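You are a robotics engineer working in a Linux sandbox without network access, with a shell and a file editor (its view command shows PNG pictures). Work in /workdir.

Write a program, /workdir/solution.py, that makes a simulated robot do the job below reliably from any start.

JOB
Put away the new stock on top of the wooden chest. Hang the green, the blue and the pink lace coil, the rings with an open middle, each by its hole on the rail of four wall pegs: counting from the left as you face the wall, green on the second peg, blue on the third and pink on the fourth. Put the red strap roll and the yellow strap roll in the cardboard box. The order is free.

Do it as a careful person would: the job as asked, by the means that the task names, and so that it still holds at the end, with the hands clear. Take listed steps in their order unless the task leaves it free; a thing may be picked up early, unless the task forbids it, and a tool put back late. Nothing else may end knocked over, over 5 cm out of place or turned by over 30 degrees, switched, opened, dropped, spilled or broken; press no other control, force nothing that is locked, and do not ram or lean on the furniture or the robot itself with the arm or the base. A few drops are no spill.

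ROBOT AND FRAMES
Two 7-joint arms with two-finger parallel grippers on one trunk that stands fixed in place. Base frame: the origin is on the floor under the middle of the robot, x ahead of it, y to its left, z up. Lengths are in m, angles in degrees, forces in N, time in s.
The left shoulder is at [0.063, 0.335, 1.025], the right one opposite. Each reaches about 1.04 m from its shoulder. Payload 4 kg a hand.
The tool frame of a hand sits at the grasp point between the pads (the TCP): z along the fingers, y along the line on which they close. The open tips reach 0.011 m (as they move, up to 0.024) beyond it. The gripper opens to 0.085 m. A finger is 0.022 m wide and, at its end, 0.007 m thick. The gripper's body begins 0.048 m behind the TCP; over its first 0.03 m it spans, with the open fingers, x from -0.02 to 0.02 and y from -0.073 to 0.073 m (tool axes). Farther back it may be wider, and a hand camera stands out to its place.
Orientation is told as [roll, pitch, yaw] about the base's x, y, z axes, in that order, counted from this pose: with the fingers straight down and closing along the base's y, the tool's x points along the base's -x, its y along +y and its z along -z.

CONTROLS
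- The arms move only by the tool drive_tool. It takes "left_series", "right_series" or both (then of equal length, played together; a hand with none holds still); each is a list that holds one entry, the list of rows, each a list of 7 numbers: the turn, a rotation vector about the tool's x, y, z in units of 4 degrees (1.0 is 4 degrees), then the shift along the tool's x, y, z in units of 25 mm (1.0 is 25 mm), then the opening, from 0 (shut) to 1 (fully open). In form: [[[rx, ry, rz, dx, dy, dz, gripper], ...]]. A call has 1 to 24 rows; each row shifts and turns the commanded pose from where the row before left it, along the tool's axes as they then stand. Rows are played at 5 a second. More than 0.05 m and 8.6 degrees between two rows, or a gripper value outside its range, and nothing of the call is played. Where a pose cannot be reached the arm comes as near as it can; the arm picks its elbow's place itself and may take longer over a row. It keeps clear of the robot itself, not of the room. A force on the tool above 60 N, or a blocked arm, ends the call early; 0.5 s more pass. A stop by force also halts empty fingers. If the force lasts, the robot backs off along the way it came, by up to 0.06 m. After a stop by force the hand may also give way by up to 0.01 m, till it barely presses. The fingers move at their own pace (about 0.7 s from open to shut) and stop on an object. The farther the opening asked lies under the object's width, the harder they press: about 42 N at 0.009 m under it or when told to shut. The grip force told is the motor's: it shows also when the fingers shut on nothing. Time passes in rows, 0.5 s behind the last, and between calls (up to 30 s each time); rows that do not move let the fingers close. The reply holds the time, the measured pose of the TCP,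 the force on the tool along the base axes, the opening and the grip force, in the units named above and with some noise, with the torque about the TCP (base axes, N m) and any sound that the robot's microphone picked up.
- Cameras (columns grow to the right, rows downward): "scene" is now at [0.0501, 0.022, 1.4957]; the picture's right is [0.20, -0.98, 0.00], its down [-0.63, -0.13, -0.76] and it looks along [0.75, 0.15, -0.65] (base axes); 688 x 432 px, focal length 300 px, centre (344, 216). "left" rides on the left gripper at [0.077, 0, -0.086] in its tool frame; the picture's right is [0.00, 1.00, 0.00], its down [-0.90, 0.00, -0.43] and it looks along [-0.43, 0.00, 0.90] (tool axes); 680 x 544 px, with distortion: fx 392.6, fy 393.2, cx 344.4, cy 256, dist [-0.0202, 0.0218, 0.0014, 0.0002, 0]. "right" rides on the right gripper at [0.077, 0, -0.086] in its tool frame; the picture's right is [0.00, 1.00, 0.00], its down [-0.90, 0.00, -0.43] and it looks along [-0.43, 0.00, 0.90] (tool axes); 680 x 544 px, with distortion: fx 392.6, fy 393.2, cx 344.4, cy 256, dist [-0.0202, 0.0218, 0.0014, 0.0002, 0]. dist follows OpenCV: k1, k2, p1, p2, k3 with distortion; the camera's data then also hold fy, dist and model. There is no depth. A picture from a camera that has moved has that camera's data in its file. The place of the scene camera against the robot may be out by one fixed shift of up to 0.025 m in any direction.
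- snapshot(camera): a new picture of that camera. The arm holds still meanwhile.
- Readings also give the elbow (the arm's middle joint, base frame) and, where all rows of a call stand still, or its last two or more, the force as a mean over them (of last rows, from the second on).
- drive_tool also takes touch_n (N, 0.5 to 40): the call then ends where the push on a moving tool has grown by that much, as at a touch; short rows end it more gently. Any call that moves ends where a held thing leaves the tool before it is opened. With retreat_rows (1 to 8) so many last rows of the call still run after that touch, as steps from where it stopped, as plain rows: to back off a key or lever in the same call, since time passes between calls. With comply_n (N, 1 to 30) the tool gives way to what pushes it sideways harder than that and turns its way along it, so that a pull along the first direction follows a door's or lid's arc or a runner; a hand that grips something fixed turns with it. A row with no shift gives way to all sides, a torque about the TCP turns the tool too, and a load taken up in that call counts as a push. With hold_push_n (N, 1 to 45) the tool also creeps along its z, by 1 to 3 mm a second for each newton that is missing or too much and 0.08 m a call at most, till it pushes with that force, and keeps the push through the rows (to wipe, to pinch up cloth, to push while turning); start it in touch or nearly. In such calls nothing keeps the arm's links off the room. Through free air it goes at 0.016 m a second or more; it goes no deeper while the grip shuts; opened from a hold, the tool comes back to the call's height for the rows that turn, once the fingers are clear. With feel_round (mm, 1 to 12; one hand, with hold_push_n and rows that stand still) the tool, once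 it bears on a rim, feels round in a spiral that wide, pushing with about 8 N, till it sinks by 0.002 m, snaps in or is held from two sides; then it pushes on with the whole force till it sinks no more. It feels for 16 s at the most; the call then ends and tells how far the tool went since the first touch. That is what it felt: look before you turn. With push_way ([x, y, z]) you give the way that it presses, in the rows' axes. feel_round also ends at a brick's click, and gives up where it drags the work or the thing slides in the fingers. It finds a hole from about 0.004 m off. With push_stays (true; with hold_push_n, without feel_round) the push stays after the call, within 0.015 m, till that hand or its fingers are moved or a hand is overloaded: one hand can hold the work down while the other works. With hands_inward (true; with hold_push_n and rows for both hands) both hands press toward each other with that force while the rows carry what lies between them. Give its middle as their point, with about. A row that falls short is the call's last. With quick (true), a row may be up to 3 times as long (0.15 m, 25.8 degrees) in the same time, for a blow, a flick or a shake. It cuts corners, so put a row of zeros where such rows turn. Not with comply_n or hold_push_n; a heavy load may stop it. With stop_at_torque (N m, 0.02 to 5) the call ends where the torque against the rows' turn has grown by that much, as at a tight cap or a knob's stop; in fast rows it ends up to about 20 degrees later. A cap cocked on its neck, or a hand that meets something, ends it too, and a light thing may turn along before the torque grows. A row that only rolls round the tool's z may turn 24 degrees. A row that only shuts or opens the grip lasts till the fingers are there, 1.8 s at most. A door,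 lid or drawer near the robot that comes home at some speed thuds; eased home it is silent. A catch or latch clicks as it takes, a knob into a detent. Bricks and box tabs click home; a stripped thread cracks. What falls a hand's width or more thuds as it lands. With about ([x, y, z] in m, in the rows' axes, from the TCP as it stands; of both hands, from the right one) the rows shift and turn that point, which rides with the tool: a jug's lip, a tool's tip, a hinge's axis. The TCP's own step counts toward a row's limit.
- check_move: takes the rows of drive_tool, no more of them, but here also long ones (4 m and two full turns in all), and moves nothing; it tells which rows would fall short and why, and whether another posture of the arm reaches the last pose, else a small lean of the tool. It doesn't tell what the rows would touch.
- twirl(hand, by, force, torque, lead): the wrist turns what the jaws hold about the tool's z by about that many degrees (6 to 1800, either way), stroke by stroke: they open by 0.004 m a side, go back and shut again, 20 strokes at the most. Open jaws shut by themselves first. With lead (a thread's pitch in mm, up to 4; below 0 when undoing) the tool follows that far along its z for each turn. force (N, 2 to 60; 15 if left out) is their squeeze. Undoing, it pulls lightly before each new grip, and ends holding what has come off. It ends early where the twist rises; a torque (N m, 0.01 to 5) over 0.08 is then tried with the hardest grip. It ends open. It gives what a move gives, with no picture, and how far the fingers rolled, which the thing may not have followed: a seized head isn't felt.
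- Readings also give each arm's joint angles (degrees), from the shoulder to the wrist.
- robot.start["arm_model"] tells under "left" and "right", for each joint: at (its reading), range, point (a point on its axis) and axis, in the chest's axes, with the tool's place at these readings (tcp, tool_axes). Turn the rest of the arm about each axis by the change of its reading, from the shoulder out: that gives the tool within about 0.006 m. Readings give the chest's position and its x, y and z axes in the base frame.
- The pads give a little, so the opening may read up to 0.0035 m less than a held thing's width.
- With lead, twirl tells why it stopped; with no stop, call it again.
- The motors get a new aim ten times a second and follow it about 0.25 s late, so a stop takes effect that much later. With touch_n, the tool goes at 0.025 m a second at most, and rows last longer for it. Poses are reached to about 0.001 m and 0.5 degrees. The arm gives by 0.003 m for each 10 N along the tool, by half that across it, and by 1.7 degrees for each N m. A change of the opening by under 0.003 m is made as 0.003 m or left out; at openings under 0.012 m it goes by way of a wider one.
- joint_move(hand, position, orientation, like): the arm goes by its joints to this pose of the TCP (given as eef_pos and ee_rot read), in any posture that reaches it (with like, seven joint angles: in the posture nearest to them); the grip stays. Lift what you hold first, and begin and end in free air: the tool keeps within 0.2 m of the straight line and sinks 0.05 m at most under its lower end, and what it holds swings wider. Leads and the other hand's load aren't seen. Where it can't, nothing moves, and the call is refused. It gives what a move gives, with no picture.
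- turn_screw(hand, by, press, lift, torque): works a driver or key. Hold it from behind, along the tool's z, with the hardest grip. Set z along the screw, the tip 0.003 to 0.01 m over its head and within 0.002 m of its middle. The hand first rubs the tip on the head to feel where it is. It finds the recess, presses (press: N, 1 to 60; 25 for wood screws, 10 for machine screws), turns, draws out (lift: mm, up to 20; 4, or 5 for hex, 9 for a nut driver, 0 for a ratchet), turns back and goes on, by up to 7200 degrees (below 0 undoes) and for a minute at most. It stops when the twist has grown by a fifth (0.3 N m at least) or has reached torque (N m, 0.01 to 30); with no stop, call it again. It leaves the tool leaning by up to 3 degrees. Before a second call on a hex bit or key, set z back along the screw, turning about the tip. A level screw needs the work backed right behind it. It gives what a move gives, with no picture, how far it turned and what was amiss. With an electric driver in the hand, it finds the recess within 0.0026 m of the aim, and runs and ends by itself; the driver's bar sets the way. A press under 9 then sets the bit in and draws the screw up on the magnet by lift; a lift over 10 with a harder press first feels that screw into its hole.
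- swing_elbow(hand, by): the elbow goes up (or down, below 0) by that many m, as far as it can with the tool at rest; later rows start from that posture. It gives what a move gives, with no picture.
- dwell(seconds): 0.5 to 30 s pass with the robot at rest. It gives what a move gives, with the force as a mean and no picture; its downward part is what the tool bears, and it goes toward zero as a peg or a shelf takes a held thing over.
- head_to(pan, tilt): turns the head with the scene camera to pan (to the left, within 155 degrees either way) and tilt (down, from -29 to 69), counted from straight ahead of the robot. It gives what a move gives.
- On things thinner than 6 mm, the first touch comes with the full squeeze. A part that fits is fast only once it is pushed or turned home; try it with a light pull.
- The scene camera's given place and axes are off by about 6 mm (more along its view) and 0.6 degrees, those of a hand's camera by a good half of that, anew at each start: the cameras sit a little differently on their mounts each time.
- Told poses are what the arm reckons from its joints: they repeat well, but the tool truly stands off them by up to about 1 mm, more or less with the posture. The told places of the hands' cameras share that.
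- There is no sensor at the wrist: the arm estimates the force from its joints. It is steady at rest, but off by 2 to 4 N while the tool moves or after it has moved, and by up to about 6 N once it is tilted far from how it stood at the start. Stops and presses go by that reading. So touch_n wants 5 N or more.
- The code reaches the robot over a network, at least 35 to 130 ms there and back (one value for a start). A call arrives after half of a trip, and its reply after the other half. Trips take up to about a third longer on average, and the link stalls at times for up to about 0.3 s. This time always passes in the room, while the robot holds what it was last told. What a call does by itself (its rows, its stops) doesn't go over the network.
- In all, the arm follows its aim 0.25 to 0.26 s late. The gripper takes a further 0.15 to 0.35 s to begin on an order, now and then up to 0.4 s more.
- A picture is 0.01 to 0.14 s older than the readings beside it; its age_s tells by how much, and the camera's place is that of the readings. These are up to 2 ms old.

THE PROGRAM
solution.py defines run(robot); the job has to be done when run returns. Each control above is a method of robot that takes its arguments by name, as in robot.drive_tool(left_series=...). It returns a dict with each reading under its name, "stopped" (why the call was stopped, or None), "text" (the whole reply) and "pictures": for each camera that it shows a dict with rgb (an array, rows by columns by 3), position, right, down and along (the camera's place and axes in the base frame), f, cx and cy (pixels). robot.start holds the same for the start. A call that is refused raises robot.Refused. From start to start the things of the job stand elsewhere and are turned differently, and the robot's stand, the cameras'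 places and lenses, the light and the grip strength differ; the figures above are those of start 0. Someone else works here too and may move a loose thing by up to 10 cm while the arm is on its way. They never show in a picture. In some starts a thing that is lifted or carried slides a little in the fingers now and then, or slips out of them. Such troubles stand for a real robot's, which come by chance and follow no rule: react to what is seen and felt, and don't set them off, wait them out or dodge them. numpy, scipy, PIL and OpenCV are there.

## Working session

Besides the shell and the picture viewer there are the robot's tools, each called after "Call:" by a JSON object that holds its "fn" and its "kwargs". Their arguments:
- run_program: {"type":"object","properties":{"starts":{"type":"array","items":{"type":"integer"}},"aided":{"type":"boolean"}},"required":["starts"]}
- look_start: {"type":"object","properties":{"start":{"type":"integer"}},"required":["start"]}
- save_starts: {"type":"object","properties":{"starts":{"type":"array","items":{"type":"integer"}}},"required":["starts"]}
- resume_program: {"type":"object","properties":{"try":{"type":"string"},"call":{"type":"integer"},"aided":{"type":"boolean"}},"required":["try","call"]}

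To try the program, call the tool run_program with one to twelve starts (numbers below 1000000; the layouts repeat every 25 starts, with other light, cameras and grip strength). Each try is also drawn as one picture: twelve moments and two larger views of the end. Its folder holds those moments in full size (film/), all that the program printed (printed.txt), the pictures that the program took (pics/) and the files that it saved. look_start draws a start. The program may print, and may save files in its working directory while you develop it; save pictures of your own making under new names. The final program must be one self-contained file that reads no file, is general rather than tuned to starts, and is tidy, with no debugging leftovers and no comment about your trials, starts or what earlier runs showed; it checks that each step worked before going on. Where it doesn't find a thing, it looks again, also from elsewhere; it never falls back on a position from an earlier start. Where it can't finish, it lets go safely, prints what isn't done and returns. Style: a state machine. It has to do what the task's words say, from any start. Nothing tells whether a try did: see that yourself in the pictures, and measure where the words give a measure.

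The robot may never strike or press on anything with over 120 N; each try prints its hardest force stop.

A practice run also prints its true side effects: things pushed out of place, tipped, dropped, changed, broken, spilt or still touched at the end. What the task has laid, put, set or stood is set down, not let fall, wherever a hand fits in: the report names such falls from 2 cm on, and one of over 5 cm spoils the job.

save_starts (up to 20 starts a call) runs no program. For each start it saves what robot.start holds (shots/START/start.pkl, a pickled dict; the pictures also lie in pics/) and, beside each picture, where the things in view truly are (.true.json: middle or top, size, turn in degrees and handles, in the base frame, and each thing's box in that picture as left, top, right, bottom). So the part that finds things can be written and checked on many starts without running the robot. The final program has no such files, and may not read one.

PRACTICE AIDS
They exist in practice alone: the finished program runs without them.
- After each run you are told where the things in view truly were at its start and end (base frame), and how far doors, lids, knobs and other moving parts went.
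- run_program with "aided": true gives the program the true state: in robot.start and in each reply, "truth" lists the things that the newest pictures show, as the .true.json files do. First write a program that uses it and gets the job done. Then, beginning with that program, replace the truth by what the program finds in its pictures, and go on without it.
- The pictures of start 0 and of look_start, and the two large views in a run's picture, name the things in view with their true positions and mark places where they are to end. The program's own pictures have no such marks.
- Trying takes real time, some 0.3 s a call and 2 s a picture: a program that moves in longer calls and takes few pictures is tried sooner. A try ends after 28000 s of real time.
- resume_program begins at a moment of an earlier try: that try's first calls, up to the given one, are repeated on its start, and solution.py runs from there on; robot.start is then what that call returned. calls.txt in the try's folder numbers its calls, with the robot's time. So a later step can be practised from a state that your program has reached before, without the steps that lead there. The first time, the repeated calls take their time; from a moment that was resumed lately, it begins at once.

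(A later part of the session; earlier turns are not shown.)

```bash
cd /workdir; cat dev/p1_vision.py
```

```text
# ------------------------------------------------------------------ pictures


def disc(size):
    return cv2.getStructuringElement(cv2.MORPH_ELLIPSE, (size, size))


def opened(mask, size):
    """The mask without its parts that are narrower than size pixels."""
    return cv2.morphologyEx(mask.astype(np.uint8), cv2.MORPH_OPEN, disc(size)) > 0


def grown(mask, size):
    return cv2.dilate(mask.astype(np.uint8), disc(size)) > 0


def components(mask, min_area):
    """The largest connected parts of a mask, in order of size."""
    count, index, stats, _ = cv2.connectedComponentsWithStats(mask.astype(np.uint8))
    order = sorted(range(1, count), key=lambda i: -stats[i, cv2.CC_STAT_AREA])
    return [index == i for i in order[:8] if stats[i, cv2.CC_STAT_AREA] >= min_area]


def pixels_of(mask):
    return np.argwhere(mask)[:, ::-1]


def hull_of(mask):
    return cv2.convexHull(pixels_of(mask).astype(np.int32)).reshape(-1, 2)


def log_colour(rgb):
    """Per pixel: the tint, which shade and exposure leave alone, and the log brightness."""
    log = cv2.GaussianBlur(np.log(rgb.astype(np.float32) + 4), (0, 0), 0.9)
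    return log[..., :2] - log[..., 1:], log.mean(axis=2)


def wood_tint(rgb):
    """The wood's tint in this camera, from a picture that shows the chest and the grey room."""
    tints = log_colour(rgb)[0].reshape(-1, 2)
    edges = np.linspace(-0.8, 0.8, 161)
    counts = cv2.GaussianBlur(np.histogram2d(*tints.T, bins=(edges, edges))[0], (0, 0), 2.5)
    to_grey = np.round(-100 * np.array(TINTS["grey"][1])).astype(int)
    paired = counts * np.roll(counts, to_grey, axis=(0, 1))
    wood = edges[list(np.unravel_index(paired.argmax(), paired.shape))]
    for _ in range(5):
        wood = np.median(tints[np.linalg.norm(tints - wood, axis=1) < 0.07], axis=0)
    return wood


def tint_distance(tints, pale, deep):
    """How far tints lie from the range between two others."""
    span = np.subtract(deep, pale)
    shares = np.clip((tints - pale) @ span / (span @ span), 0, 1)
    return np.linalg.norm(tints - pale - shares[..., None] * span, axis=-1)


@dataclass
class Blob:
    """A patch of one colour in a picture, with the part of its outline that nothing hides."""

    origin: np.ndarray
    ray: np.ndarray
    pixel: float  # the angle that one pixel spans (radians)
    outline: np.ndarray  # for the box, rays along it; else the normals of planes that touch it
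    whole: float  # that part's share
    area: int  # in pixels

    def grain(self, point):
        """How long a pixel is at a point."""
        return self.pixel * np.linalg.norm(point - self.origin)


class Camera:
    """The pinhole model of one picture; shift corrects the told place, along the camera's axes."""

    def __init__(self, picture, shift=(0.0, 0.0, 0.0)):
        told = np.column_stack([picture[key] for key in ("right", "down", "along")])
        self.axes = Rotation.from_matrix(told).as_matrix()
        self.origin = picture["position"] + self.axes @ shift
        self.focal = np.array([picture["f"], picture.get("fy", picture["f"])])
        self.centre = np.array([picture["cx"], picture["cy"]])
        self.pixel = 1 / picture["f"]
        self.dist = np.array(picture.get("dist", np.zeros(5)), float)

    def flat(self, pixels):
        """Pixels as points on the plane one unit ahead of the lens."""
        bent = ((pixels - self.centre) / self.focal).reshape(-1, 1, 2)
        return cv2.undistortPoints(bent, np.eye(3), self.dist).reshape(-1, 2)

    def rays(self, pixels):
        flat = self.flat(pixels)
        return unit(np.column_stack([flat, np.ones(len(flat))]) @ self.axes.T)

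    def pixels(self, local):
        """Pixels of points that are given in the camera's own frame."""
        x, y = local[..., 0] / local[..., 2], local[..., 1] / local[..., 2]
        k1, k2, p1, p2, k3 = self.dist
        r2 = x * x + y * y
        radial = 1 + r2 * (k1 + r2 * (k2 + r2 * k3))
        u = x * radial + 2 * p1 * x * y + p2 * (r2 + 2 * x * x)
        v = y * radial + 2 * p2 * x * y + p1 * (r2 + 2 * y * y)
        return np.stack([u, v], axis=-1) * self.focal + self.centre


def finger_shift(picture):
    """The error in a hand camera's told place, found from the edges of its open finger pads."""
    half, inner, tip = FINGER_HALF_WIDTH, MAX_GAP / 2, tip_reach(MAX_GAP)
    ends = np.array(  # each edge runs with its brighter side on the right
        [
            [[0.010, inner + 0.006, tip - 0.0026], [0.010, inner + 0.001, tip - 0.0026]],
            [[0.004, inner, tip], [-0.004, inner, tip]],
            [[-half, inner, tip - 0.008], [-half, inner, tip - 0.034]],
            [[half, inner + 0.0013, tip - 0.034], [half, inner + 0.0013, tip - 0.008]],
            [[half, inner + 0.006, tip - 0.037], [half, inner + 0.002, tip - 0.037]],
        ]
    )
    ends = np.concatenate([ends, ends[:, ::-1] * [1, -1, 1]])
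    local = (np.linspace(ends[:, 0], ends[:, 1], 8, axis=1) - CAMERA_IN_TOOL) @ CAMERA_AXES
    camera, brightness = Camera(picture), log_colour(picture["rgb"])[1]
    brighter = unit(np.diff(camera.pixels(local[:, [0, -1]]), axis=1))[..., ::-1] * [-1, 1]
    shift = np.zeros(3)
    for span, count, width in ((0.014, 21, 3.0), (0.002, 11, 1.5), (0.0004, 7, 1.5)):
        shifts = shift + grid(*[np.linspace(-span, span, count)] * 3)
        spots = camera.pixels(local - shifts[:, None, None])
        bright, dark = (
            map_coordinates(brightness, (spots + sign * width * brighter).T[::-1], order=1).T
            for sign in (1, -1)
        )
        shift = shifts[np.tanh(bright - dark).sum(axis=(1, 2)).argmax()]
    return shift


class View(Camera):
    """A picture whose pixels are sorted by colour; arms are balls that may hide things."""

    def __init__(self, picture, shift, wood, arms):
        super().__init__(picture, shift)
        tints = log_colour(picture["rgb"])[0] - wood
        self.distance = {name: tint_distance(tints, *ends) for name, ends in TINTS.items()}
        self.nearest = np.min(list(self.distance.values()), axis=0)
        self.cores = {name: opened(self.has(name, 0.15), 3) for name in ROUND}
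        self.arms = arms

    def has(self, name, within):
        return (self.distance[name] <= self.nearest) & (self.distance[name] < within)

    def hidden(self, rays, screens=NO_BALLS):
        """Which rays run into an arm, or into one of these further balls."""
        balls = np.concatenate([self.arms, screens])
        centres, radii = balls[:, :3] - self.origin, balls[:, 3]
        squares, along = np.sum(centres**2, axis=1), rays @ centres.T
        hit = (along > 0) & (squares - along**2 < (radii + 0.002) ** 2) & (squares > radii**2)
        return hit.any(axis=1)

    def blobs(self, name, screens=NO_BALLS):
        """The patches of a thing's colour, largest first."""
        covered = np.any([core for other, core in self.cores.items() if other != name], axis=0)
        covered[[0, -1], :] = covered[:, [0, -1]] = True
        covered = grown(covered, 7)
        if name == "box":
            bare = grown(opened(self.has("wood", 0.12) | self.has("grey", 0.2), 3), 9)
            masks = components(opened(self.has(name, 0.12), 5), 150)
            return [self.straight_blob(mask, covered | ~bare) for mask in masks]
        vivid = np.min([self.distance[plain] for plain in ("wood", "grey", "box")], axis=0)
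        half_way = np.minimum(cv2.dilate(vivid, disc(7)) / 2, 0.24)
        tinted = (self.distance[name] < vivid) & (vivid > half_way)
        masks = [patch & tinted for patch in components(grown(self.cores[name], 7), 90)]
        return [self.round_blob(mask, covered, screens) for mask in masks if mask.any()]

    def straight_blob(self, mask, covered):
        border = cv2.polylines(np.zeros(mask.shape, np.uint8), [hull_of(mask)], True, 1)
        spots = pixels_of(border)[::3]
        rays = self.rays(spots)
        free = (grown(mask, 5) & ~covered)[spots[:, 1], spots[:, 0]] & ~self.hidden(rays)
        middle = unit(rays.mean(axis=0))
        return Blob(self.origin, middle, self.pixel, rays[free], free.mean(), mask.sum())

    def round_blob(self, mask, covered, screens):
        hull, ways = hull_of(mask), compass(48)[:, :2]
        extents = self.flat(hull) @ ways.T
        spots = hull[extents.argmax(axis=0)]
        rays = self.rays(spots)
        free = ~covered[spots[:, 1], spots[:, 0]] & ~self.hidden(rays, screens)
        normals = unit(np.column_stack([ways, -extents.max(axis=0)]) @ self.axes.T)
        middle = unit(rays.mean(axis=0))
        return Blob(self.origin, middle, self.pixel, normals[free], free.mean(), mask.sum())

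    def chest_back(self, top):
        """The middle of the rear edge of the chest's top, which lies at the wall."""
        chest = components(opened(self.has("wood", 0.12), 3), 2000)
        if not chest:
            raise Setback("the chest is not in view")
        columns = np.flatnonzero(chest[0].any(axis=0))
        edge = np.column_stack([columns, chest[0][:, columns].argmax(axis=0)])
        points = on_plane(self.origin, self.rays(edge), UP * top)
        return np.median(points[points[:, 0] > np.percentile(points[:, 0], 60) - 0.03], axis=0)

    def rail_mask(self, back):
        """The rail with its pegs: the wood on the wall above the chest's rear edge."""
        wooden = opened(self.distance["wood"] < self.distance["grey"], 3)
        points = on_plane(self.origin, self.rays(pixels_of(wooden)), back, AHEAD)
        _, left, height = (points - back).T
        wooden[wooden] = (height > 0.09) & (np.abs(left) < CHEST_WIDTH / 2 + 0.1)
        parts = components(wooden, 500)
        if not parts:
            raise Setback("the rail is not in view")
        return parts[0]

    def rail_middle(self, top):
        back = self.chest_back(top)
        points = on_plane(self.origin, self.rays(pixels_of(self.rail_mask(back))), back, AHEAD)
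        return np.percentile(points, (2, 98), axis=0).mean(axis=0)

    def true_origin(self, things):
        """Where the lens really is, going by things whose places are known."""
        centres, rays = [], []
        for thing in things:
            blobs = [] if thing.name == "box" else self.blobs(thing.name)
            if blobs:
                centres.append(thing.centre)
                rays.append(max(blobs, key=lambda blob: blob.ray @ (thing.centre - self.origin)).ray)
        origin = crossing(centres, rays, 0.008) if len(rays) > 2 else None
        if origin is None or np.linalg.norm(origin - self.origin) > 0.07:
            raise Setback("the head's picture doesn't match the hands'")
        return origin

    def peg_rays(self, back):
        """Rays to the tips of the pegs, in a view from above where they stand out of the rail."""
        rail = self.rail_mask(back)
        board = grown(opened(rail, 23), 5)
        outside = cv2.distanceTransform((~board).astype(np.uint8), cv2.DIST_L2, 5)
        inside = cv2.distanceTransform(rail.astype(np.uint8), cv2.DIST_L2, 5)
        rays = []
        for peg in components(rail & ~board, 60):
            spots, lengths, radius = pixels_of(peg), outside[peg], inside[peg].max()
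            if lengths.max() > 2 * radius and not (peg[:, [0, -1]].any() or peg[[0, -1]].any()):
                rays.append(self.rays(spots[lengths > lengths.max() - 1.6 * radius].mean(axis=0))[0])
        return [ray for ray in rays if not self.hidden(ray[None])[0]]


def top_height(views):
    """The height of the chest's top, from the things on it that several views show."""
    heights = []
    for name in ROUND:
        blobs = [blob for view in views for blob in view.blobs(name)[:1] if blob.whole > 0.8]
        centre = crossing([blob.origin for blob in blobs], [blob.ray for blob in blobs], 0.006)
        if centre is not None:
            heights.append(centre[2] - (RIDGE if name in PEG_OF else SHAPES[name][2]))
    for lowest in sorted(heights):
        alike = [height for height in heights if lowest <= height < lowest + 0.006]
        if len(alike) > 1:
            return np.mean(alike)
    raise Setback("the things on the chest are not clearly seen")


# -------------------------------------------------------------------- things


@dataclass
class Thing:
    """A thing of known shape at a pose; its z axis points from its underside to its top."""

    name: str
    centre: np.ndarray
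    axes: np.ndarray
    misfit: float = 0.0  # the mean gap between its outline and that in the picture
    doubt: float = 0.0  # how far its told place may be out

    @property
    def half(self):
        return np.array(SHAPES[self.name])

    @property
    def lean(self):
        return np.degrees(np.arccos(min(1.0, abs(self.axes[2, 2]))))

    def local(self, points):
        return (points - self.centre) @ self.axes

    def in_tool(self, position, axes):
        return Thing(self.name, (self.centre - position) @ axes, axes.T @ self.axes)

    def in_base(self, position, axes):
        return Thing(self.name, position + axes @ self.centre, axes @ self.axes)

    def balls(self):
        """Balls (x, y, z, radius) along its rim."""
        if self.name == "box":
            ways = compass(160)
            rim, radius = (ways / np.abs(ways).max(axis=1, keepdims=True) + UP) * self.half, 0.006
        else:
            rim, radius = compass(15) * (self.half - self.half[2]), self.half[2]
        return np.column_stack([self.centre + rim @ self.axes.T, np.full(len(rim), radius)])

    def extent(self, directions):
        """How far it reaches from its centre along unit directions."""
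        length, width, height = self.half
        if self.name == "box":
            return np.abs(directions @ self.axes) @ self.half
        x, y, z = np.moveaxis(directions @ self.axes, -1, 0)[..., None]
        insets, levels = COIL_SIDE.T if self.name in PEG_OF else (0, np.array([0, 2 * height]))
        reach = np.hypot(x * (length - insets), y * (width - insets)) + z * (levels - height)
        return reach.max(axis=-1)

    def offset(self, other):
        """How far its outline lies from that of another pose of it."""
        ways = compass(24)
        shift = ways @ (self.centre - other.centre)
        return np.abs(shift + self.extent(ways) - other.extent(ways)).max()

    def overhang(self, blob):
        """How far it stands out beyond each part of a blob's outline."""
        if self.name != "box":
            return blob.outline @ (self.centre - blob.origin) + self.extent(blob.outline)
        normals = unit(np.cross(blob.outline[:, None], self.axes.T))
        return (self.extent(normals) - np.abs(normals @ (self.centre - blob.origin))).min(axis=1)

    def explains(self, blob):
        """Whether it would show as this blob, but for the errors of the cameras."""
        return np.abs(self.overhang(blob)).mean() < 0.003 + 1.5 * blob.grain(self.centre)

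    def fitted(self, blob, shifts, turns, frame=np.eye(3)):
        """The nearby pose whose outline best matches a blob's, or None if none does.

        shifts and turns tell by how much it may move along and about the axes of frame.
        """
        pixel = blob.grain(self.centre)
        if len(blob.outline) < 10 or blob.area * pixel**2 < 0.5 * np.prod(self.half[:2]):
            return None
        scale = np.array([*shifts, *np.radians(turns), 0.5])  # the last is the blur, in pixels

        def moved(x):
            shift, rotation = (x * scale)[:6].reshape(2, 3) @ frame.T
            axes = Rotation.from_rotvec(rotation).as_matrix() @ self.axes
            return Thing(self.name, self.centre + shift, axes)

        def gaps(x):
            return moved(x).overhang(blob) - pixel * (1 + x[6] * scale[6])

        x = np.zeros(7)
        for noise in (0.03, 0.02, 0.01, 0.005, 0.003, 0.002, 0.0015, 0.0015, 0.0015):
            gap = gaps(x)
            slopes = np.column_stack([(gaps(x + 1e-3 * step) - gap) / 1e-3 for step in np.eye(7)])
            weighted = slopes.T / (noise**2 + gap**2)
            covariance = np.linalg.inv(weighted @ slopes + np.eye(7))
            x = x - covariance @ (weighted @ gap + x)
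        strain = 0.0002 * np.maximum(np.abs(x) - 2, 0).sum()
        misfit = np.minimum(np.abs(gaps(x)), 0.006).mean() + strain
        if misfit > (0.0008 + pixel if self.name == "box" else MISFIT):
            return None
        spread = np.linalg.norm((np.sqrt(covariance.diagonal()) * scale)[:2])
        doubt = 4 * pixel / blob.whole + spread + 2 * misfit
        return replace(moved(x), misfit=misfit, doubt=doubt)


def lying(name, blob, floor, last):
    """Poses in which a thing that lies flat at the height floor would show as this blob."""
    length, width, height = SHAPES[name]
    centre = on_plane(blob.origin, blob.ray, UP * (floor + height))
    yaws = [0] if length == width else range(0, 180, 45)
    flips = [0, 180] if name in PEG_OF else [0]
    guesses = [Thing(name, centre, turn("z", y) @ turn("x", flip)) for y, flip in grid(yaws, flips)]
    guesses += [last] if last and name == "box" else []
    return [pose for g in guesses if (pose := g.fitted(blob, (0.05, 0.05, 0.001), (0, 0, 40)))]


def propped(name, blob, floor, last):
    """Likewise for a thing that leans on something, lies on something or stands on edge."""
    centre = on_plane(blob.origin, blob.ray, UP * (floor + 0.03))
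    poses = [(0, 0), (0, 180), *grid((0, 90, 180, 270), (35, 145)), *grid(range(0, 360, 60), [90])]
    guesses = [Thing(name, centre, turn("z", way) @ turn("y", lean)) for way, lean in poses]
    guesses += [last] if last else []
    return [pose for g in guesses if (pose := g.fitted(blob, (0.05, 0.05, 0.01), (30, 30, 40)))]
```

```bash
cd /workdir; cat dev/p2_room.py
```

```text
# ------------------------------------------------------------------ the room


@dataclass
class Solid:
    """An obstacle: a block, or a cylinder about its z axis."""

    centre: np.ndarray
    axes: np.ndarray
    half: np.ndarray
    round: bool = False

    def distance(self, points):
        local = np.abs((points - self.centre) @ self.axes)
        if self.round:
            local[..., 0], local[..., 1] = np.hypot(local[..., 0], local[..., 1]), 0
        beyond = local - self.half
        return np.linalg.norm(np.maximum(beyond, 0), axis=-1) + np.minimum(beyond.max(axis=-1), 0)


def solids_of(thing):
    if thing.name != "box":
        return [Solid(thing.centre, thing.axes, thing.half, round=True)]
    walls = []
    for way, sign in itertools.product(np.eye(3)[:2], (1, -1)):
        middle = sign * way * (thing.half - CARDBOARD / 2)
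        half = np.where(way, CARDBOARD / 2, thing.half)
        walls.append(Solid(thing.centre + thing.axes @ middle, thing.axes, half))
    return walls


class Room:
    """What is known of the chest, the wall, the pegs and the loose things."""

    def __init__(self, rail, top):
        self.rail = rail  # its middle, on the wall
        self.top = top  # the height of the chest's top
        self.axes = np.eye(3)  # into the wall, to the left, up
        self.pegs = []  # their tips, from left to right
        self.things = {}

    @property
    def origin(self):
        """Where the chest's top meets the wall, under the rail's middle."""
        return np.append(self.rail[:2], self.top)

    @property
    def heading(self):
        return bearing(self.axes[:, 0])

    @property
    def peg_axes(self):
        """Axes whose z runs along a peg toward the wall and whose x points upward."""
        return hand_axes(self.heading, 90 - PEG_RISE)

    def local(self, points):
        return (points - self.origin) @ self.axes

    def point(self, local):
        return self.origin + np.asarray(local) @ self.axes.T

    def set_pegs(self, tips):
        self.pegs = tips + np.outer(tips[:, 2].mean() - tips[:, 2], UP)  # the rail is level
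        self.axes = turn("z", bearing(tips[0] - tips[-1]) - 90)
        self.rail = np.mean(tips, axis=0) + PEG_REACH * self.axes[:, 0] - 0.005 * UP

    def set_top(self, height):
        for thing in self.things.values():
            thing.centre[2] += height - self.top
        self.top = height

    def over_chest(self, point, margin):
        ahead, left, _ = self.local(point)
        return -CHEST_DEPTH - margin < ahead < margin and abs(left) < CHEST_WIDTH / 2 + margin

    def over_box(self, point):
        box = self.things.get("box")
        return bool(box and (np.abs(box.local(point)) < box.half)[:2].all())

    def floor_under(self, point):
        return self.top + CARDBOARD * self.over_box(point)

    def is_hung(self, name):
        return name in self.things and self.things[name].centre[2] > self.top + 0.15

    def is_done(self, name):
        if name in PEG_OF or name not in self.things:
            return self.is_hung(name)
        centre = self.things[name].centre
        return self.over_box(centre) and centre[2] < self.top + 2 * SHAPES["box"][2] - 0.005

    def solids(self, but=None):
        solids = [s for name, thing in self.things.items() if name != but for s in solids_of(thing)]
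        for tip in self.pegs:
            half = np.array([PEG_RADIUS, PEG_RADIUS, PEG_REACH / 2])
            solids.append(Solid(tip + self.peg_axes[:, 2] * half[2], self.peg_axes, half, round=True))
        return solids + [Solid(self.rail, self.axes, np.array([0.022, CHEST_WIDTH / 2, 0.04]))]

    def clearance(self, balls, solids):
        """The least room around the balls of each pose; the top counts as a little lower."""
        centres, radii = balls[..., :3], balls[..., 3]
        ahead, left, height = np.moveaxis(self.local(centres), -1, 0)
        bounds = [-ahead, CHEST_WIDTH / 2 + ELBOW_ROOM - np.abs(left), height + 0.012]
        least = np.min(bounds + [solid.distance(centres) for solid in solids], axis=0)
        return (least - radii).min(axis=-1)

    def is_flat(self, thing):
        return thing.centre[2] < self.floor_under(thing.centre) + thing.half[2] + 0.005

    def oddness(self, thing):
        """A pose's misfit, and more if it is new, upside down, in something else or in the air."""
        last = self.things.get(thing.name)
        surprise = (min(thing.offset(last) / 0.03, 1) if last else 0) + (thing.axes[2, 2] < 0)
        room = self.clearance(thing.balls(), self.solids(but=thing.name))
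        unsound = -room if self.is_flat(thing) or thing.lean > 75 else abs(room)
        return thing.misfit + 0.0005 * surprise + 0.15 * np.clip(unsound - 0.004, 0, 0.015)

    def pose_of(self, name, blob):
        """Where a thing would be that shows as this blob: hung, flat or propped up."""
        if name in PEG_OF and len(self.pegs):
            middle = self.pegs[PEG_OF[name]] + self.peg_axes @ [-HOLE_RADIUS, 0, THREADED]
            if np.linalg.norm(np.cross(middle - blob.origin, blob.ray)) < 0.045:
                hung = Thing(name, middle, self.peg_axes @ turn("x", 180))
                return hung.fitted(blob, (0.01, 0.01, 0.02), (15, 15, 40), self.peg_axes)
        spot = on_plane(blob.origin, blob.ray, self.origin + 0.02 * UP)
        if blob.ray[2] > 0 or not self.over_chest(spot, margin=0.04):
            return None
        floor = self.top if name == "box" else self.floor_under(spot)
        guess = name, blob, floor, self.things.get(name)
        poses = [(self.oddness(pose), pose) for pose in lying(*guess)]
        leeway = 0.0005 + 0.25 * blob.grain(spot)
        if name != "box" and blob.whole > 0.5 and all(odd > leeway for odd, _ in poses):
            poses += [(self.oddness(pose) + leeway, pose) for pose in propped(*guess)]
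        return min(poses, key=lambda pair: pair[0])[1] if poses else None

    def observe(self, view, but=None):
        """Bring the things' poses up to date from a view; returns the names of those it shows."""
        seen = set()
        for name in (name for name in SHAPES if name != but):
            box, old = self.things.get("box"), self.things.get(name)
            blobs = view.blobs(name, box.balls() if box else NO_BALLS)
            fits = [(pose, b) for b in blobs if b.whole > 0.3 and (pose := self.pose_of(name, b))]
            if fits:
                seen.add(name)
                new, blob = min(fits, key=lambda fit: fit[0].misfit * fit[0].doubt)
                if not (old and old.doubt < 0.7 * new.doubt and old.explains(blob)):
                    self.things[name] = new
        return seen


# ------------------------------------------------------------------ the arms


class Link:
    """The robot's controls, and its newest readings."""

    def __init__(self, robot):
        self.robot = robot
        self.reading = dict(robot.start)

    def call(self, control, **arguments):
        """Use a control; returns whether it ended at the touch that was asked for."""
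        try:
            reply = getattr(self.robot, control)(**arguments)
        except self.robot.Refused as refusal:
            raise Setback(f"{control} was refused: {refusal}") from refusal
        self.reading.update(reply)
        stopped = reply.get("stopped")
        if stopped and "as was asked" not in stopped:
            raise Setback(stopped)
        return bool(stopped)

    def picture(self, camera):
        self.call("snapshot", camera=camera)
        return self.reading["pictures"][camera]


class Arm:
    """One arm, with what its hand holds, as a thing in the tool frame."""

    def __init__(self, link, side):
        self.link, self.side, self.sign = link, side, SIDES[side]
        self.opening = MAX_GAP
        self.held = None

    def read(self, name):
        return np.array(self.link.reading[f"{self.side}_{name}"], float)

    @property
    def gap(self):
        return float(self.read("finger_gap"))

    @property
    def joints(self):
        return self.read("joint angles")

    @property
    def pose(self):
        rotation = Rotation.from_euler("xyz", self.read("ee_rot"), degrees=True)
        return self.read("eef_pos"), rotation.as_matrix() @ AXES_AT_ZERO

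    @property
    def park_pose(self):
        return PARK * [1, self.sign, 1], hand_axes(0, 10)

    @property
    def is_twisted(self):
        """Whether the arm has left the kind of posture that the plans count on."""
        return not np.abs(self.joints - joints_for(self.side, *self.pose)).max() < 60

    def balls(self):
        return arm_balls(*self.pose, self.read("elbow"), self.gap)

    def solid(self):
        """The hand and wrist as an obstacle to the other arm."""
        position, axes = self.pose
        return Solid(position - 0.17 * axes[:, 2], axes, np.array([0.1, 0.1, 0.2]), round=True)

    def is_at(self, position, axes, within=0.008, degrees=4):
        here, now = self.pose
        return np.linalg.norm(here - position) < within and angle_between(now, axes) < degrees

    def check_arrival(self, position, axes):
        if not self.is_at(position, axes):
            raise Setback(f"the {self.side} arm fell short")

    def play(self, rows, touch=None):
        arguments = {"touch_n": touch} if touch else {}
        arguments[f"{self.side}_series"] = [np.insert(rows, 6, self.opening / MAX_GAP, 1).tolist()]
        return self.link.call("drive_tool", **arguments)

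    def grip(self, opening):
        self.opening = opening
        self.play(np.zeros((3, 6)))

    def follow(self, positions, axes, touch=None):
        """Take the tool through these poses; returns whether a touch of that force ended it."""
        here, now = self.pose
        before = np.insert(axes[:-1], 0, now, axis=0)
        shifts = np.einsum("ni,nij->nj", np.diff(positions, axis=0, prepend=[here]), before)
        rows = np.column_stack([turn_between(before, axes) / ROW_TURN, shifts / ROW_SHIFT])
        for first in range(0, len(rows), MAX_ROWS):
            if self.play(rows[first : first + MAX_ROWS], touch):
                return True
        self.check_arrival(positions[-1], axes[-1])
        return False

    def slide(self, position, axes=None, step=0.02, touch=None):
        """Go straight to a pose; returns whether a touch of that force ended the move."""
        here, now = self.pose
        rotation = turn_between(now, now if axes is None else axes)
        count = int(max(np.linalg.norm(position - here) / step, np.linalg.norm(rotation) / 6)) + 1
        shares = np.linspace(0, 1, count + 1)[1:, None]
        turns = Rotation.from_rotvec(shares * rotation, degrees=True).as_matrix()
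        return self.follow(here + shares * (position - here), now @ turns, touch)

    def swing(self, posture):
        """Go to a posture with the tool on a straight line, and keep the elbow up."""
        positions, axes, _ = pose_for(self.side, straight_path(self.side, self.joints, posture, 21))
        step = np.linalg.norm(np.diff(positions, axis=0), axis=1).max()
        count = int(20 * max(step / 0.035, angle_between(axes[:-1], axes[1:]).max() / 7)) + 2
        path = straight_path(self.side, self.joints, posture, count)
        positions, axes, elbows = pose_for(self.side, path[1:])
        self.follow(positions, axes)
        if np.linalg.norm(self.read("elbow") - elbows[-1]) > 0.06:
            self.link.call("swing_elbow", hand=self.side, by=0.2)

    def untwist(self):
        """Take the usual posture for parking, by the joints."""
        position, axes = self.park_pose
        self.link.call(
            "joint_move",
            hand=self.side,
            position=position.tolist(),
            orientation=Rotation.from_matrix(axes @ AXES_AT_ZERO).as_euler("xyz", True).tolist(),
            like=joints_for(self.side, position, axes).tolist(),
        )


# ------------------------------------------------------------------ planning


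@dataclass
class Plan:
    """A tool pose at which to take or leave a thing."""

    cost: float = np.inf
    position: np.ndarray = None
    axes: np.ndarray = None
    arm: Arm = None
    opening: float = MAX_GAP  # of the fingers on the way in and out
    width: float = 0.0  # of what they close on
    direct: bool = True  # whether the thing can go to its goal in this grasp

    @property
    def is_possible(self):
        return np.isfinite(self.cost)

    @property
    def hover(self):
        return self.position + HOVER * UP, self.axes


def cheapest(costs, positions, axes):
    best = np.argmin(costs)
    return Plan(costs[best], positions[best], axes[best])


class Planner:
    """Chooses grasps, places and routes that the arms can reach and that are clear of the room."""

    def __init__(self, room, arms):
        self.room, self.arms = room, arms

    def obstacles(self, arm, but):
        return self.room.solids(but) + [other.solid() for other in self.arms if other is not arm]

    def costs(self, arm, positions, axes, ways, gap, but, held=None):
        """How awkward it is to take each pose at each of the offsets; infinite if it can't be."""
        costs = np.zeros(len(positions))
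        solids = self.obstacles(arm, but)
        least = np.full(len(positions), ROOMY)
        for offset in ways:
            live = np.flatnonzero(least > TIGHT)
            joints = joints_for(arm.side, positions[live] + offset, axes[live])
            reached = ~np.isnan(joints[:, 0])
            least[live[~reached]] = 0
            live, joints = live[reached], joints[reached]
            balls = arm_balls(*pose_for(arm.side, joints), gap, held)
            least[live] = np.minimum(least[live], self.room.clearance(balls, solids))
            strain = np.maximum(28 - joints[:, 3], 0) / 7 + (joints[:, 4] / 70) ** 2
            costs[live] = np.maximum(costs[live], strain + (joints[:, 6] / 150) ** 2)
        return np.where(least > TIGHT, costs + 8 * (1 - least / ROOMY) ** 2, np.inf)

    def grasp(self, thing):
        """The best way to take a thing from above, or None."""
        plans = [self.grasp_across(arm, thing) for arm in self.arms]
        if thing.name in PEG_OF and min(plan.cost for plan in plans) > 2 * RELAY_COST:
            plans += [self.grasp_by_wall(arm, thing, side) for arm in self.arms for side in (1, -1)]
        best = min(plans, key=lambda plan: plan.cost)
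        return best if best.is_possible else None

    def holds(self, arm, thing, aside, width, opening, tilts):
        """Costs, poses and tilts of grasps along a level line through a thing's centre.

        The pads reach as far down as the floor allows, to get past a coil's ridge.
        The more they tilt, the nearer to their lower corners they pinch.
        """
        headings, tilts = grid(range(-180, 180, 5), tilts).T
        axes, slant = hand_axes(headings, tilts), np.radians(tilts)
        pinch = thing.centre + aside * axes[..., 1]
        pinch[:, 2] = max(thing.centre[2] - 0.008, self.room.floor_under(thing.centre) + RIDGE)
        from_side = FINGER_HALF_WIDTH - 0.007 * np.minimum(tilts / 25, 1)
        from_tip = (RIDGE - from_side * np.sin(slant)) / np.cos(slant)
        in_tool = np.column_stack([from_side - FINGER_HALF_WIDTH, 0 * tilts, tip_reach(width) - from_tip])
        positions = pinch - np.einsum("nij,nj->ni", axes, in_tool)

        excess = thing.extent(axes[..., 1]) + thing.extent(-axes[..., 1]) - 2 * thing.half[1]
        fits = (np.abs(axes[..., 1] @ thing.axes[:, 2]) < 0.25) & (width + excess < MAX_GAP - 0.005)
        costs = np.full(len(axes), np.inf)
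        costs[fits] = self.costs(arm, positions[fits], axes[fits], DESCENT, opening, thing.name)
        costs += excess / 0.002 + tilts / (6 if thing.name in PEG_OF else 25)
        costs += np.linalg.norm(axes - arm.pose[1], axis=(1, 2)) / 3
        return costs + 3 * np.linalg.norm(thing.centre - arm.pose[0]), positions, axes, tilts

    def grasp_across(self, arm, thing):
        """The best grasp of a thing's outline, counting what it then takes to put it away."""
        width = 2 * thing.half[1]
        costs, positions, axes, tilts = self.holds(arm, thing, 0, width, MAX_GAP, TILTS)
        best = Plan()
        for tilt in TILTS:
            plan = cheapest(np.where(tilts == tilt, costs, np.inf), positions, axes)
            if plan.cost < best.cost:
                held = thing.in_tool(plan.position, plan.axes)
                onward = self.goal(arm, held).cost if thing.lean < 20 else np.inf
                plan.cost += min(onward, RELAY_COST)
                if plan.cost < best.cost:
                    best = replace(plan, arm=arm, width=width, direct=onward < RELAY_COST)
        return best

    def grasp_by_wall(self, arm, coil, side):
        """The best grasp with one finger in a coil's hole, for a coil that is hemmed in."""
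        width = coil.half[1] - HOLE_RADIUS
        aside, opening = side * (HOLE_RADIUS + width / 2), width + 0.018
        plan = cheapest(*self.holds(arm, coil, aside, width, opening, TILTS[:2])[:3])
        plan.cost += 2 * RELAY_COST
        return replace(plan, arm=arm, opening=opening, width=width, direct=False)

    def goal(self, arm, held):
        return self.hanging(arm, held) if held.name in PEG_OF else self.boxing(arm, held)

    def hanging(self, arm, held):
        """The pose in which the held coil is threaded on its peg."""
        peg_axes = self.room.peg_axes
        middle = self.room.pegs[PEG_OF[held.name]] + THREADED * peg_axes[:, 2]
        turns, nods = grid((0, -8, 8), (0, -8, 8)).T
        axes = hand_axes(self.room.heading + turns, 90 - PEG_RISE + level_tilt(held) + nods)
        positions = middle - axes @ held.centre
        ways = np.outer((0, 0.5, 1), -STAND_OFF * peg_axes[:, 2])
        costs = self.costs(arm, positions, axes, ways, MAX_GAP, held.name)
        return cheapest(costs + (np.abs(turns) + np.abs(nods)) / 6, positions, axes)

    def settings(self, arm, held, floors, headings, opening):
        """Costs and poses, by spot and heading, for setting the held thing down on these points."""
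        axes = hand_axes(headings, np.clip(level_tilt(held), TILTS[0], TILTS[-1]))
        rest = held.extent(-UP @ axes[0]) * UP
        positions = (floors[:, None] + rest - axes @ held.centre).reshape(-1, 3)
        axes = np.tile(axes, (len(floors), 1, 1))
        costs = self.costs(arm, positions, axes, DESCENT, opening, held.name, held)
        costs += np.linalg.norm(axes - arm.pose[1], axis=(1, 2)) / 6
        return costs.reshape(len(floors), -1), positions, axes

    def boxing(self, arm, held):
        """The pose that sets the held roll down in the box and leaves room for the other one."""
        box = self.room.things.get("box")
        if not box:
            return Plan()
        spots = grid(np.linspace(-0.06, 0.06, 13), (-0.025, -0.012, 0, 0.012, 0.025), [0])
        floors = box.centre + spots @ box.axes.T + (CARDBOARD - box.half[2]) * UP
        headings = bearing(box.axes[:, 0]) + np.arange(0, 360, 15)
        costs, positions, axes = self.settings(arm, held, floors, headings, MAX_GAP)
        boxed = [self.room.things[n] for n in ROLLS if n != held.name and self.room.is_done(n)]
        if not boxed:
            apart = np.linalg.norm(spots[:, None] - spots, axis=2) > 2 * held.half[0] + ROOMY
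            second = np.where(apart, costs.min(axis=1), np.inf).min(axis=1)
            costs = (costs + np.minimum(second, 8)[:, None]) / 2
        plan = cheapest(costs.ravel(), positions, axes)
        if boxed and boxed[0].lean < 20 and not plan.is_possible:
            on_top = boxed[0].centre + (boxed[0].half[2] + ROOMY) * UP
            costs, positions, axes = self.settings(arm, held, on_top[None], headings, MAX_GAP)
            plan = cheapest(costs.ravel() + 2 + level_tilt(held) / 5, positions - ROOMY * UP, axes)
        return plan

    def free_spots(self):
        """Points on the top, and how far each is from the best place for either hand to work."""
        local = grid(np.arange(-0.38, -0.19, 0.03), np.arange(-0.3, 0.31, 0.03), [0])
        spots = self.room.point(local)
        costs = 12 * np.hypot(local[:, 0] + 0.33, spots[:, 1] / 2)
        for solid in self.room.solids():
            costs += np.maximum(0.1 - solid.distance(spots + 0.01 * UP), 0) * 80
        costs += [np.inf if self.room.over_box(spot) else 0 for spot in spots]
        order = np.argsort(costs)[:40]
        return spots[order], costs[order]

    def relay(self, arm, held, opening):
        """The pose that sets the held thing down on a free spot."""
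        spots, spot_costs = self.free_spots()
        headings = np.arange(-180, 180, 15)
        costs, positions, axes = self.settings(arm, held, spots, headings, opening)
        askew = np.abs((axes @ held.axes[:, 0]) @ self.room.axes[:, 1]) * (held.name in PEG_OF)
        return cheapest((costs + spot_costs[:, None]).ravel() + askew, positions, axes)

    def route(self, arm, position, axes):
        """Postures that lead to a pose, by way of points farther back or up where needed."""
        goal = joints_for(arm.side, position, axes)
        if np.isnan(goal).any():
            raise Setback(f"the {arm.side} arm can't reach there")
        solids = self.obstacles(arm, arm.held and arm.held.name)

        def clearance(path):
            balls = arm_balls(*pose_for(arm.side, path), arm.gap, arm.held)
            return self.room.clearance(balls, solids).min()

        def detours(position, axes):
            postures = joints_for(arm.side, position + DETOURS, np.array([axes] * len(DETOURS)))
            return [[]] + [[posture] for posture in postures if not np.isnan(posture).any()]

        wanted = min(2 * ROOMY, clearance(np.array([arm.joints, goal])) - 0.004)
        routes = [a + b + [goal] for a in detours(*arm.pose) for b in detours(position, axes)]
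        best, best_room = None, -np.inf
        for route in sorted(routes, key=len):
            legs = itertools.pairwise([arm.joints, *route])
            path = np.concatenate([straight_path(arm.side, *leg, 25) for leg in legs])
            room = clearance(path) if within_limits(path).all() else min(clearance(path), 0)
            if room > best_room + 0.002:
                best, best_room = route, room
            if best_room > wanted:
                break
        if best_room < min(0, wanted):
            raise Setback(f"there is no clear way for the {arm.side} arm")
        return best


def level_tilt(held):
    """The tilt of the hand at which the thing that it holds lies level."""
    axis = held.axes[:, 2] * np.sign(held.axes[2, 2])
    return np.degrees(np.arctan2(-axis[0], axis[2]))
```

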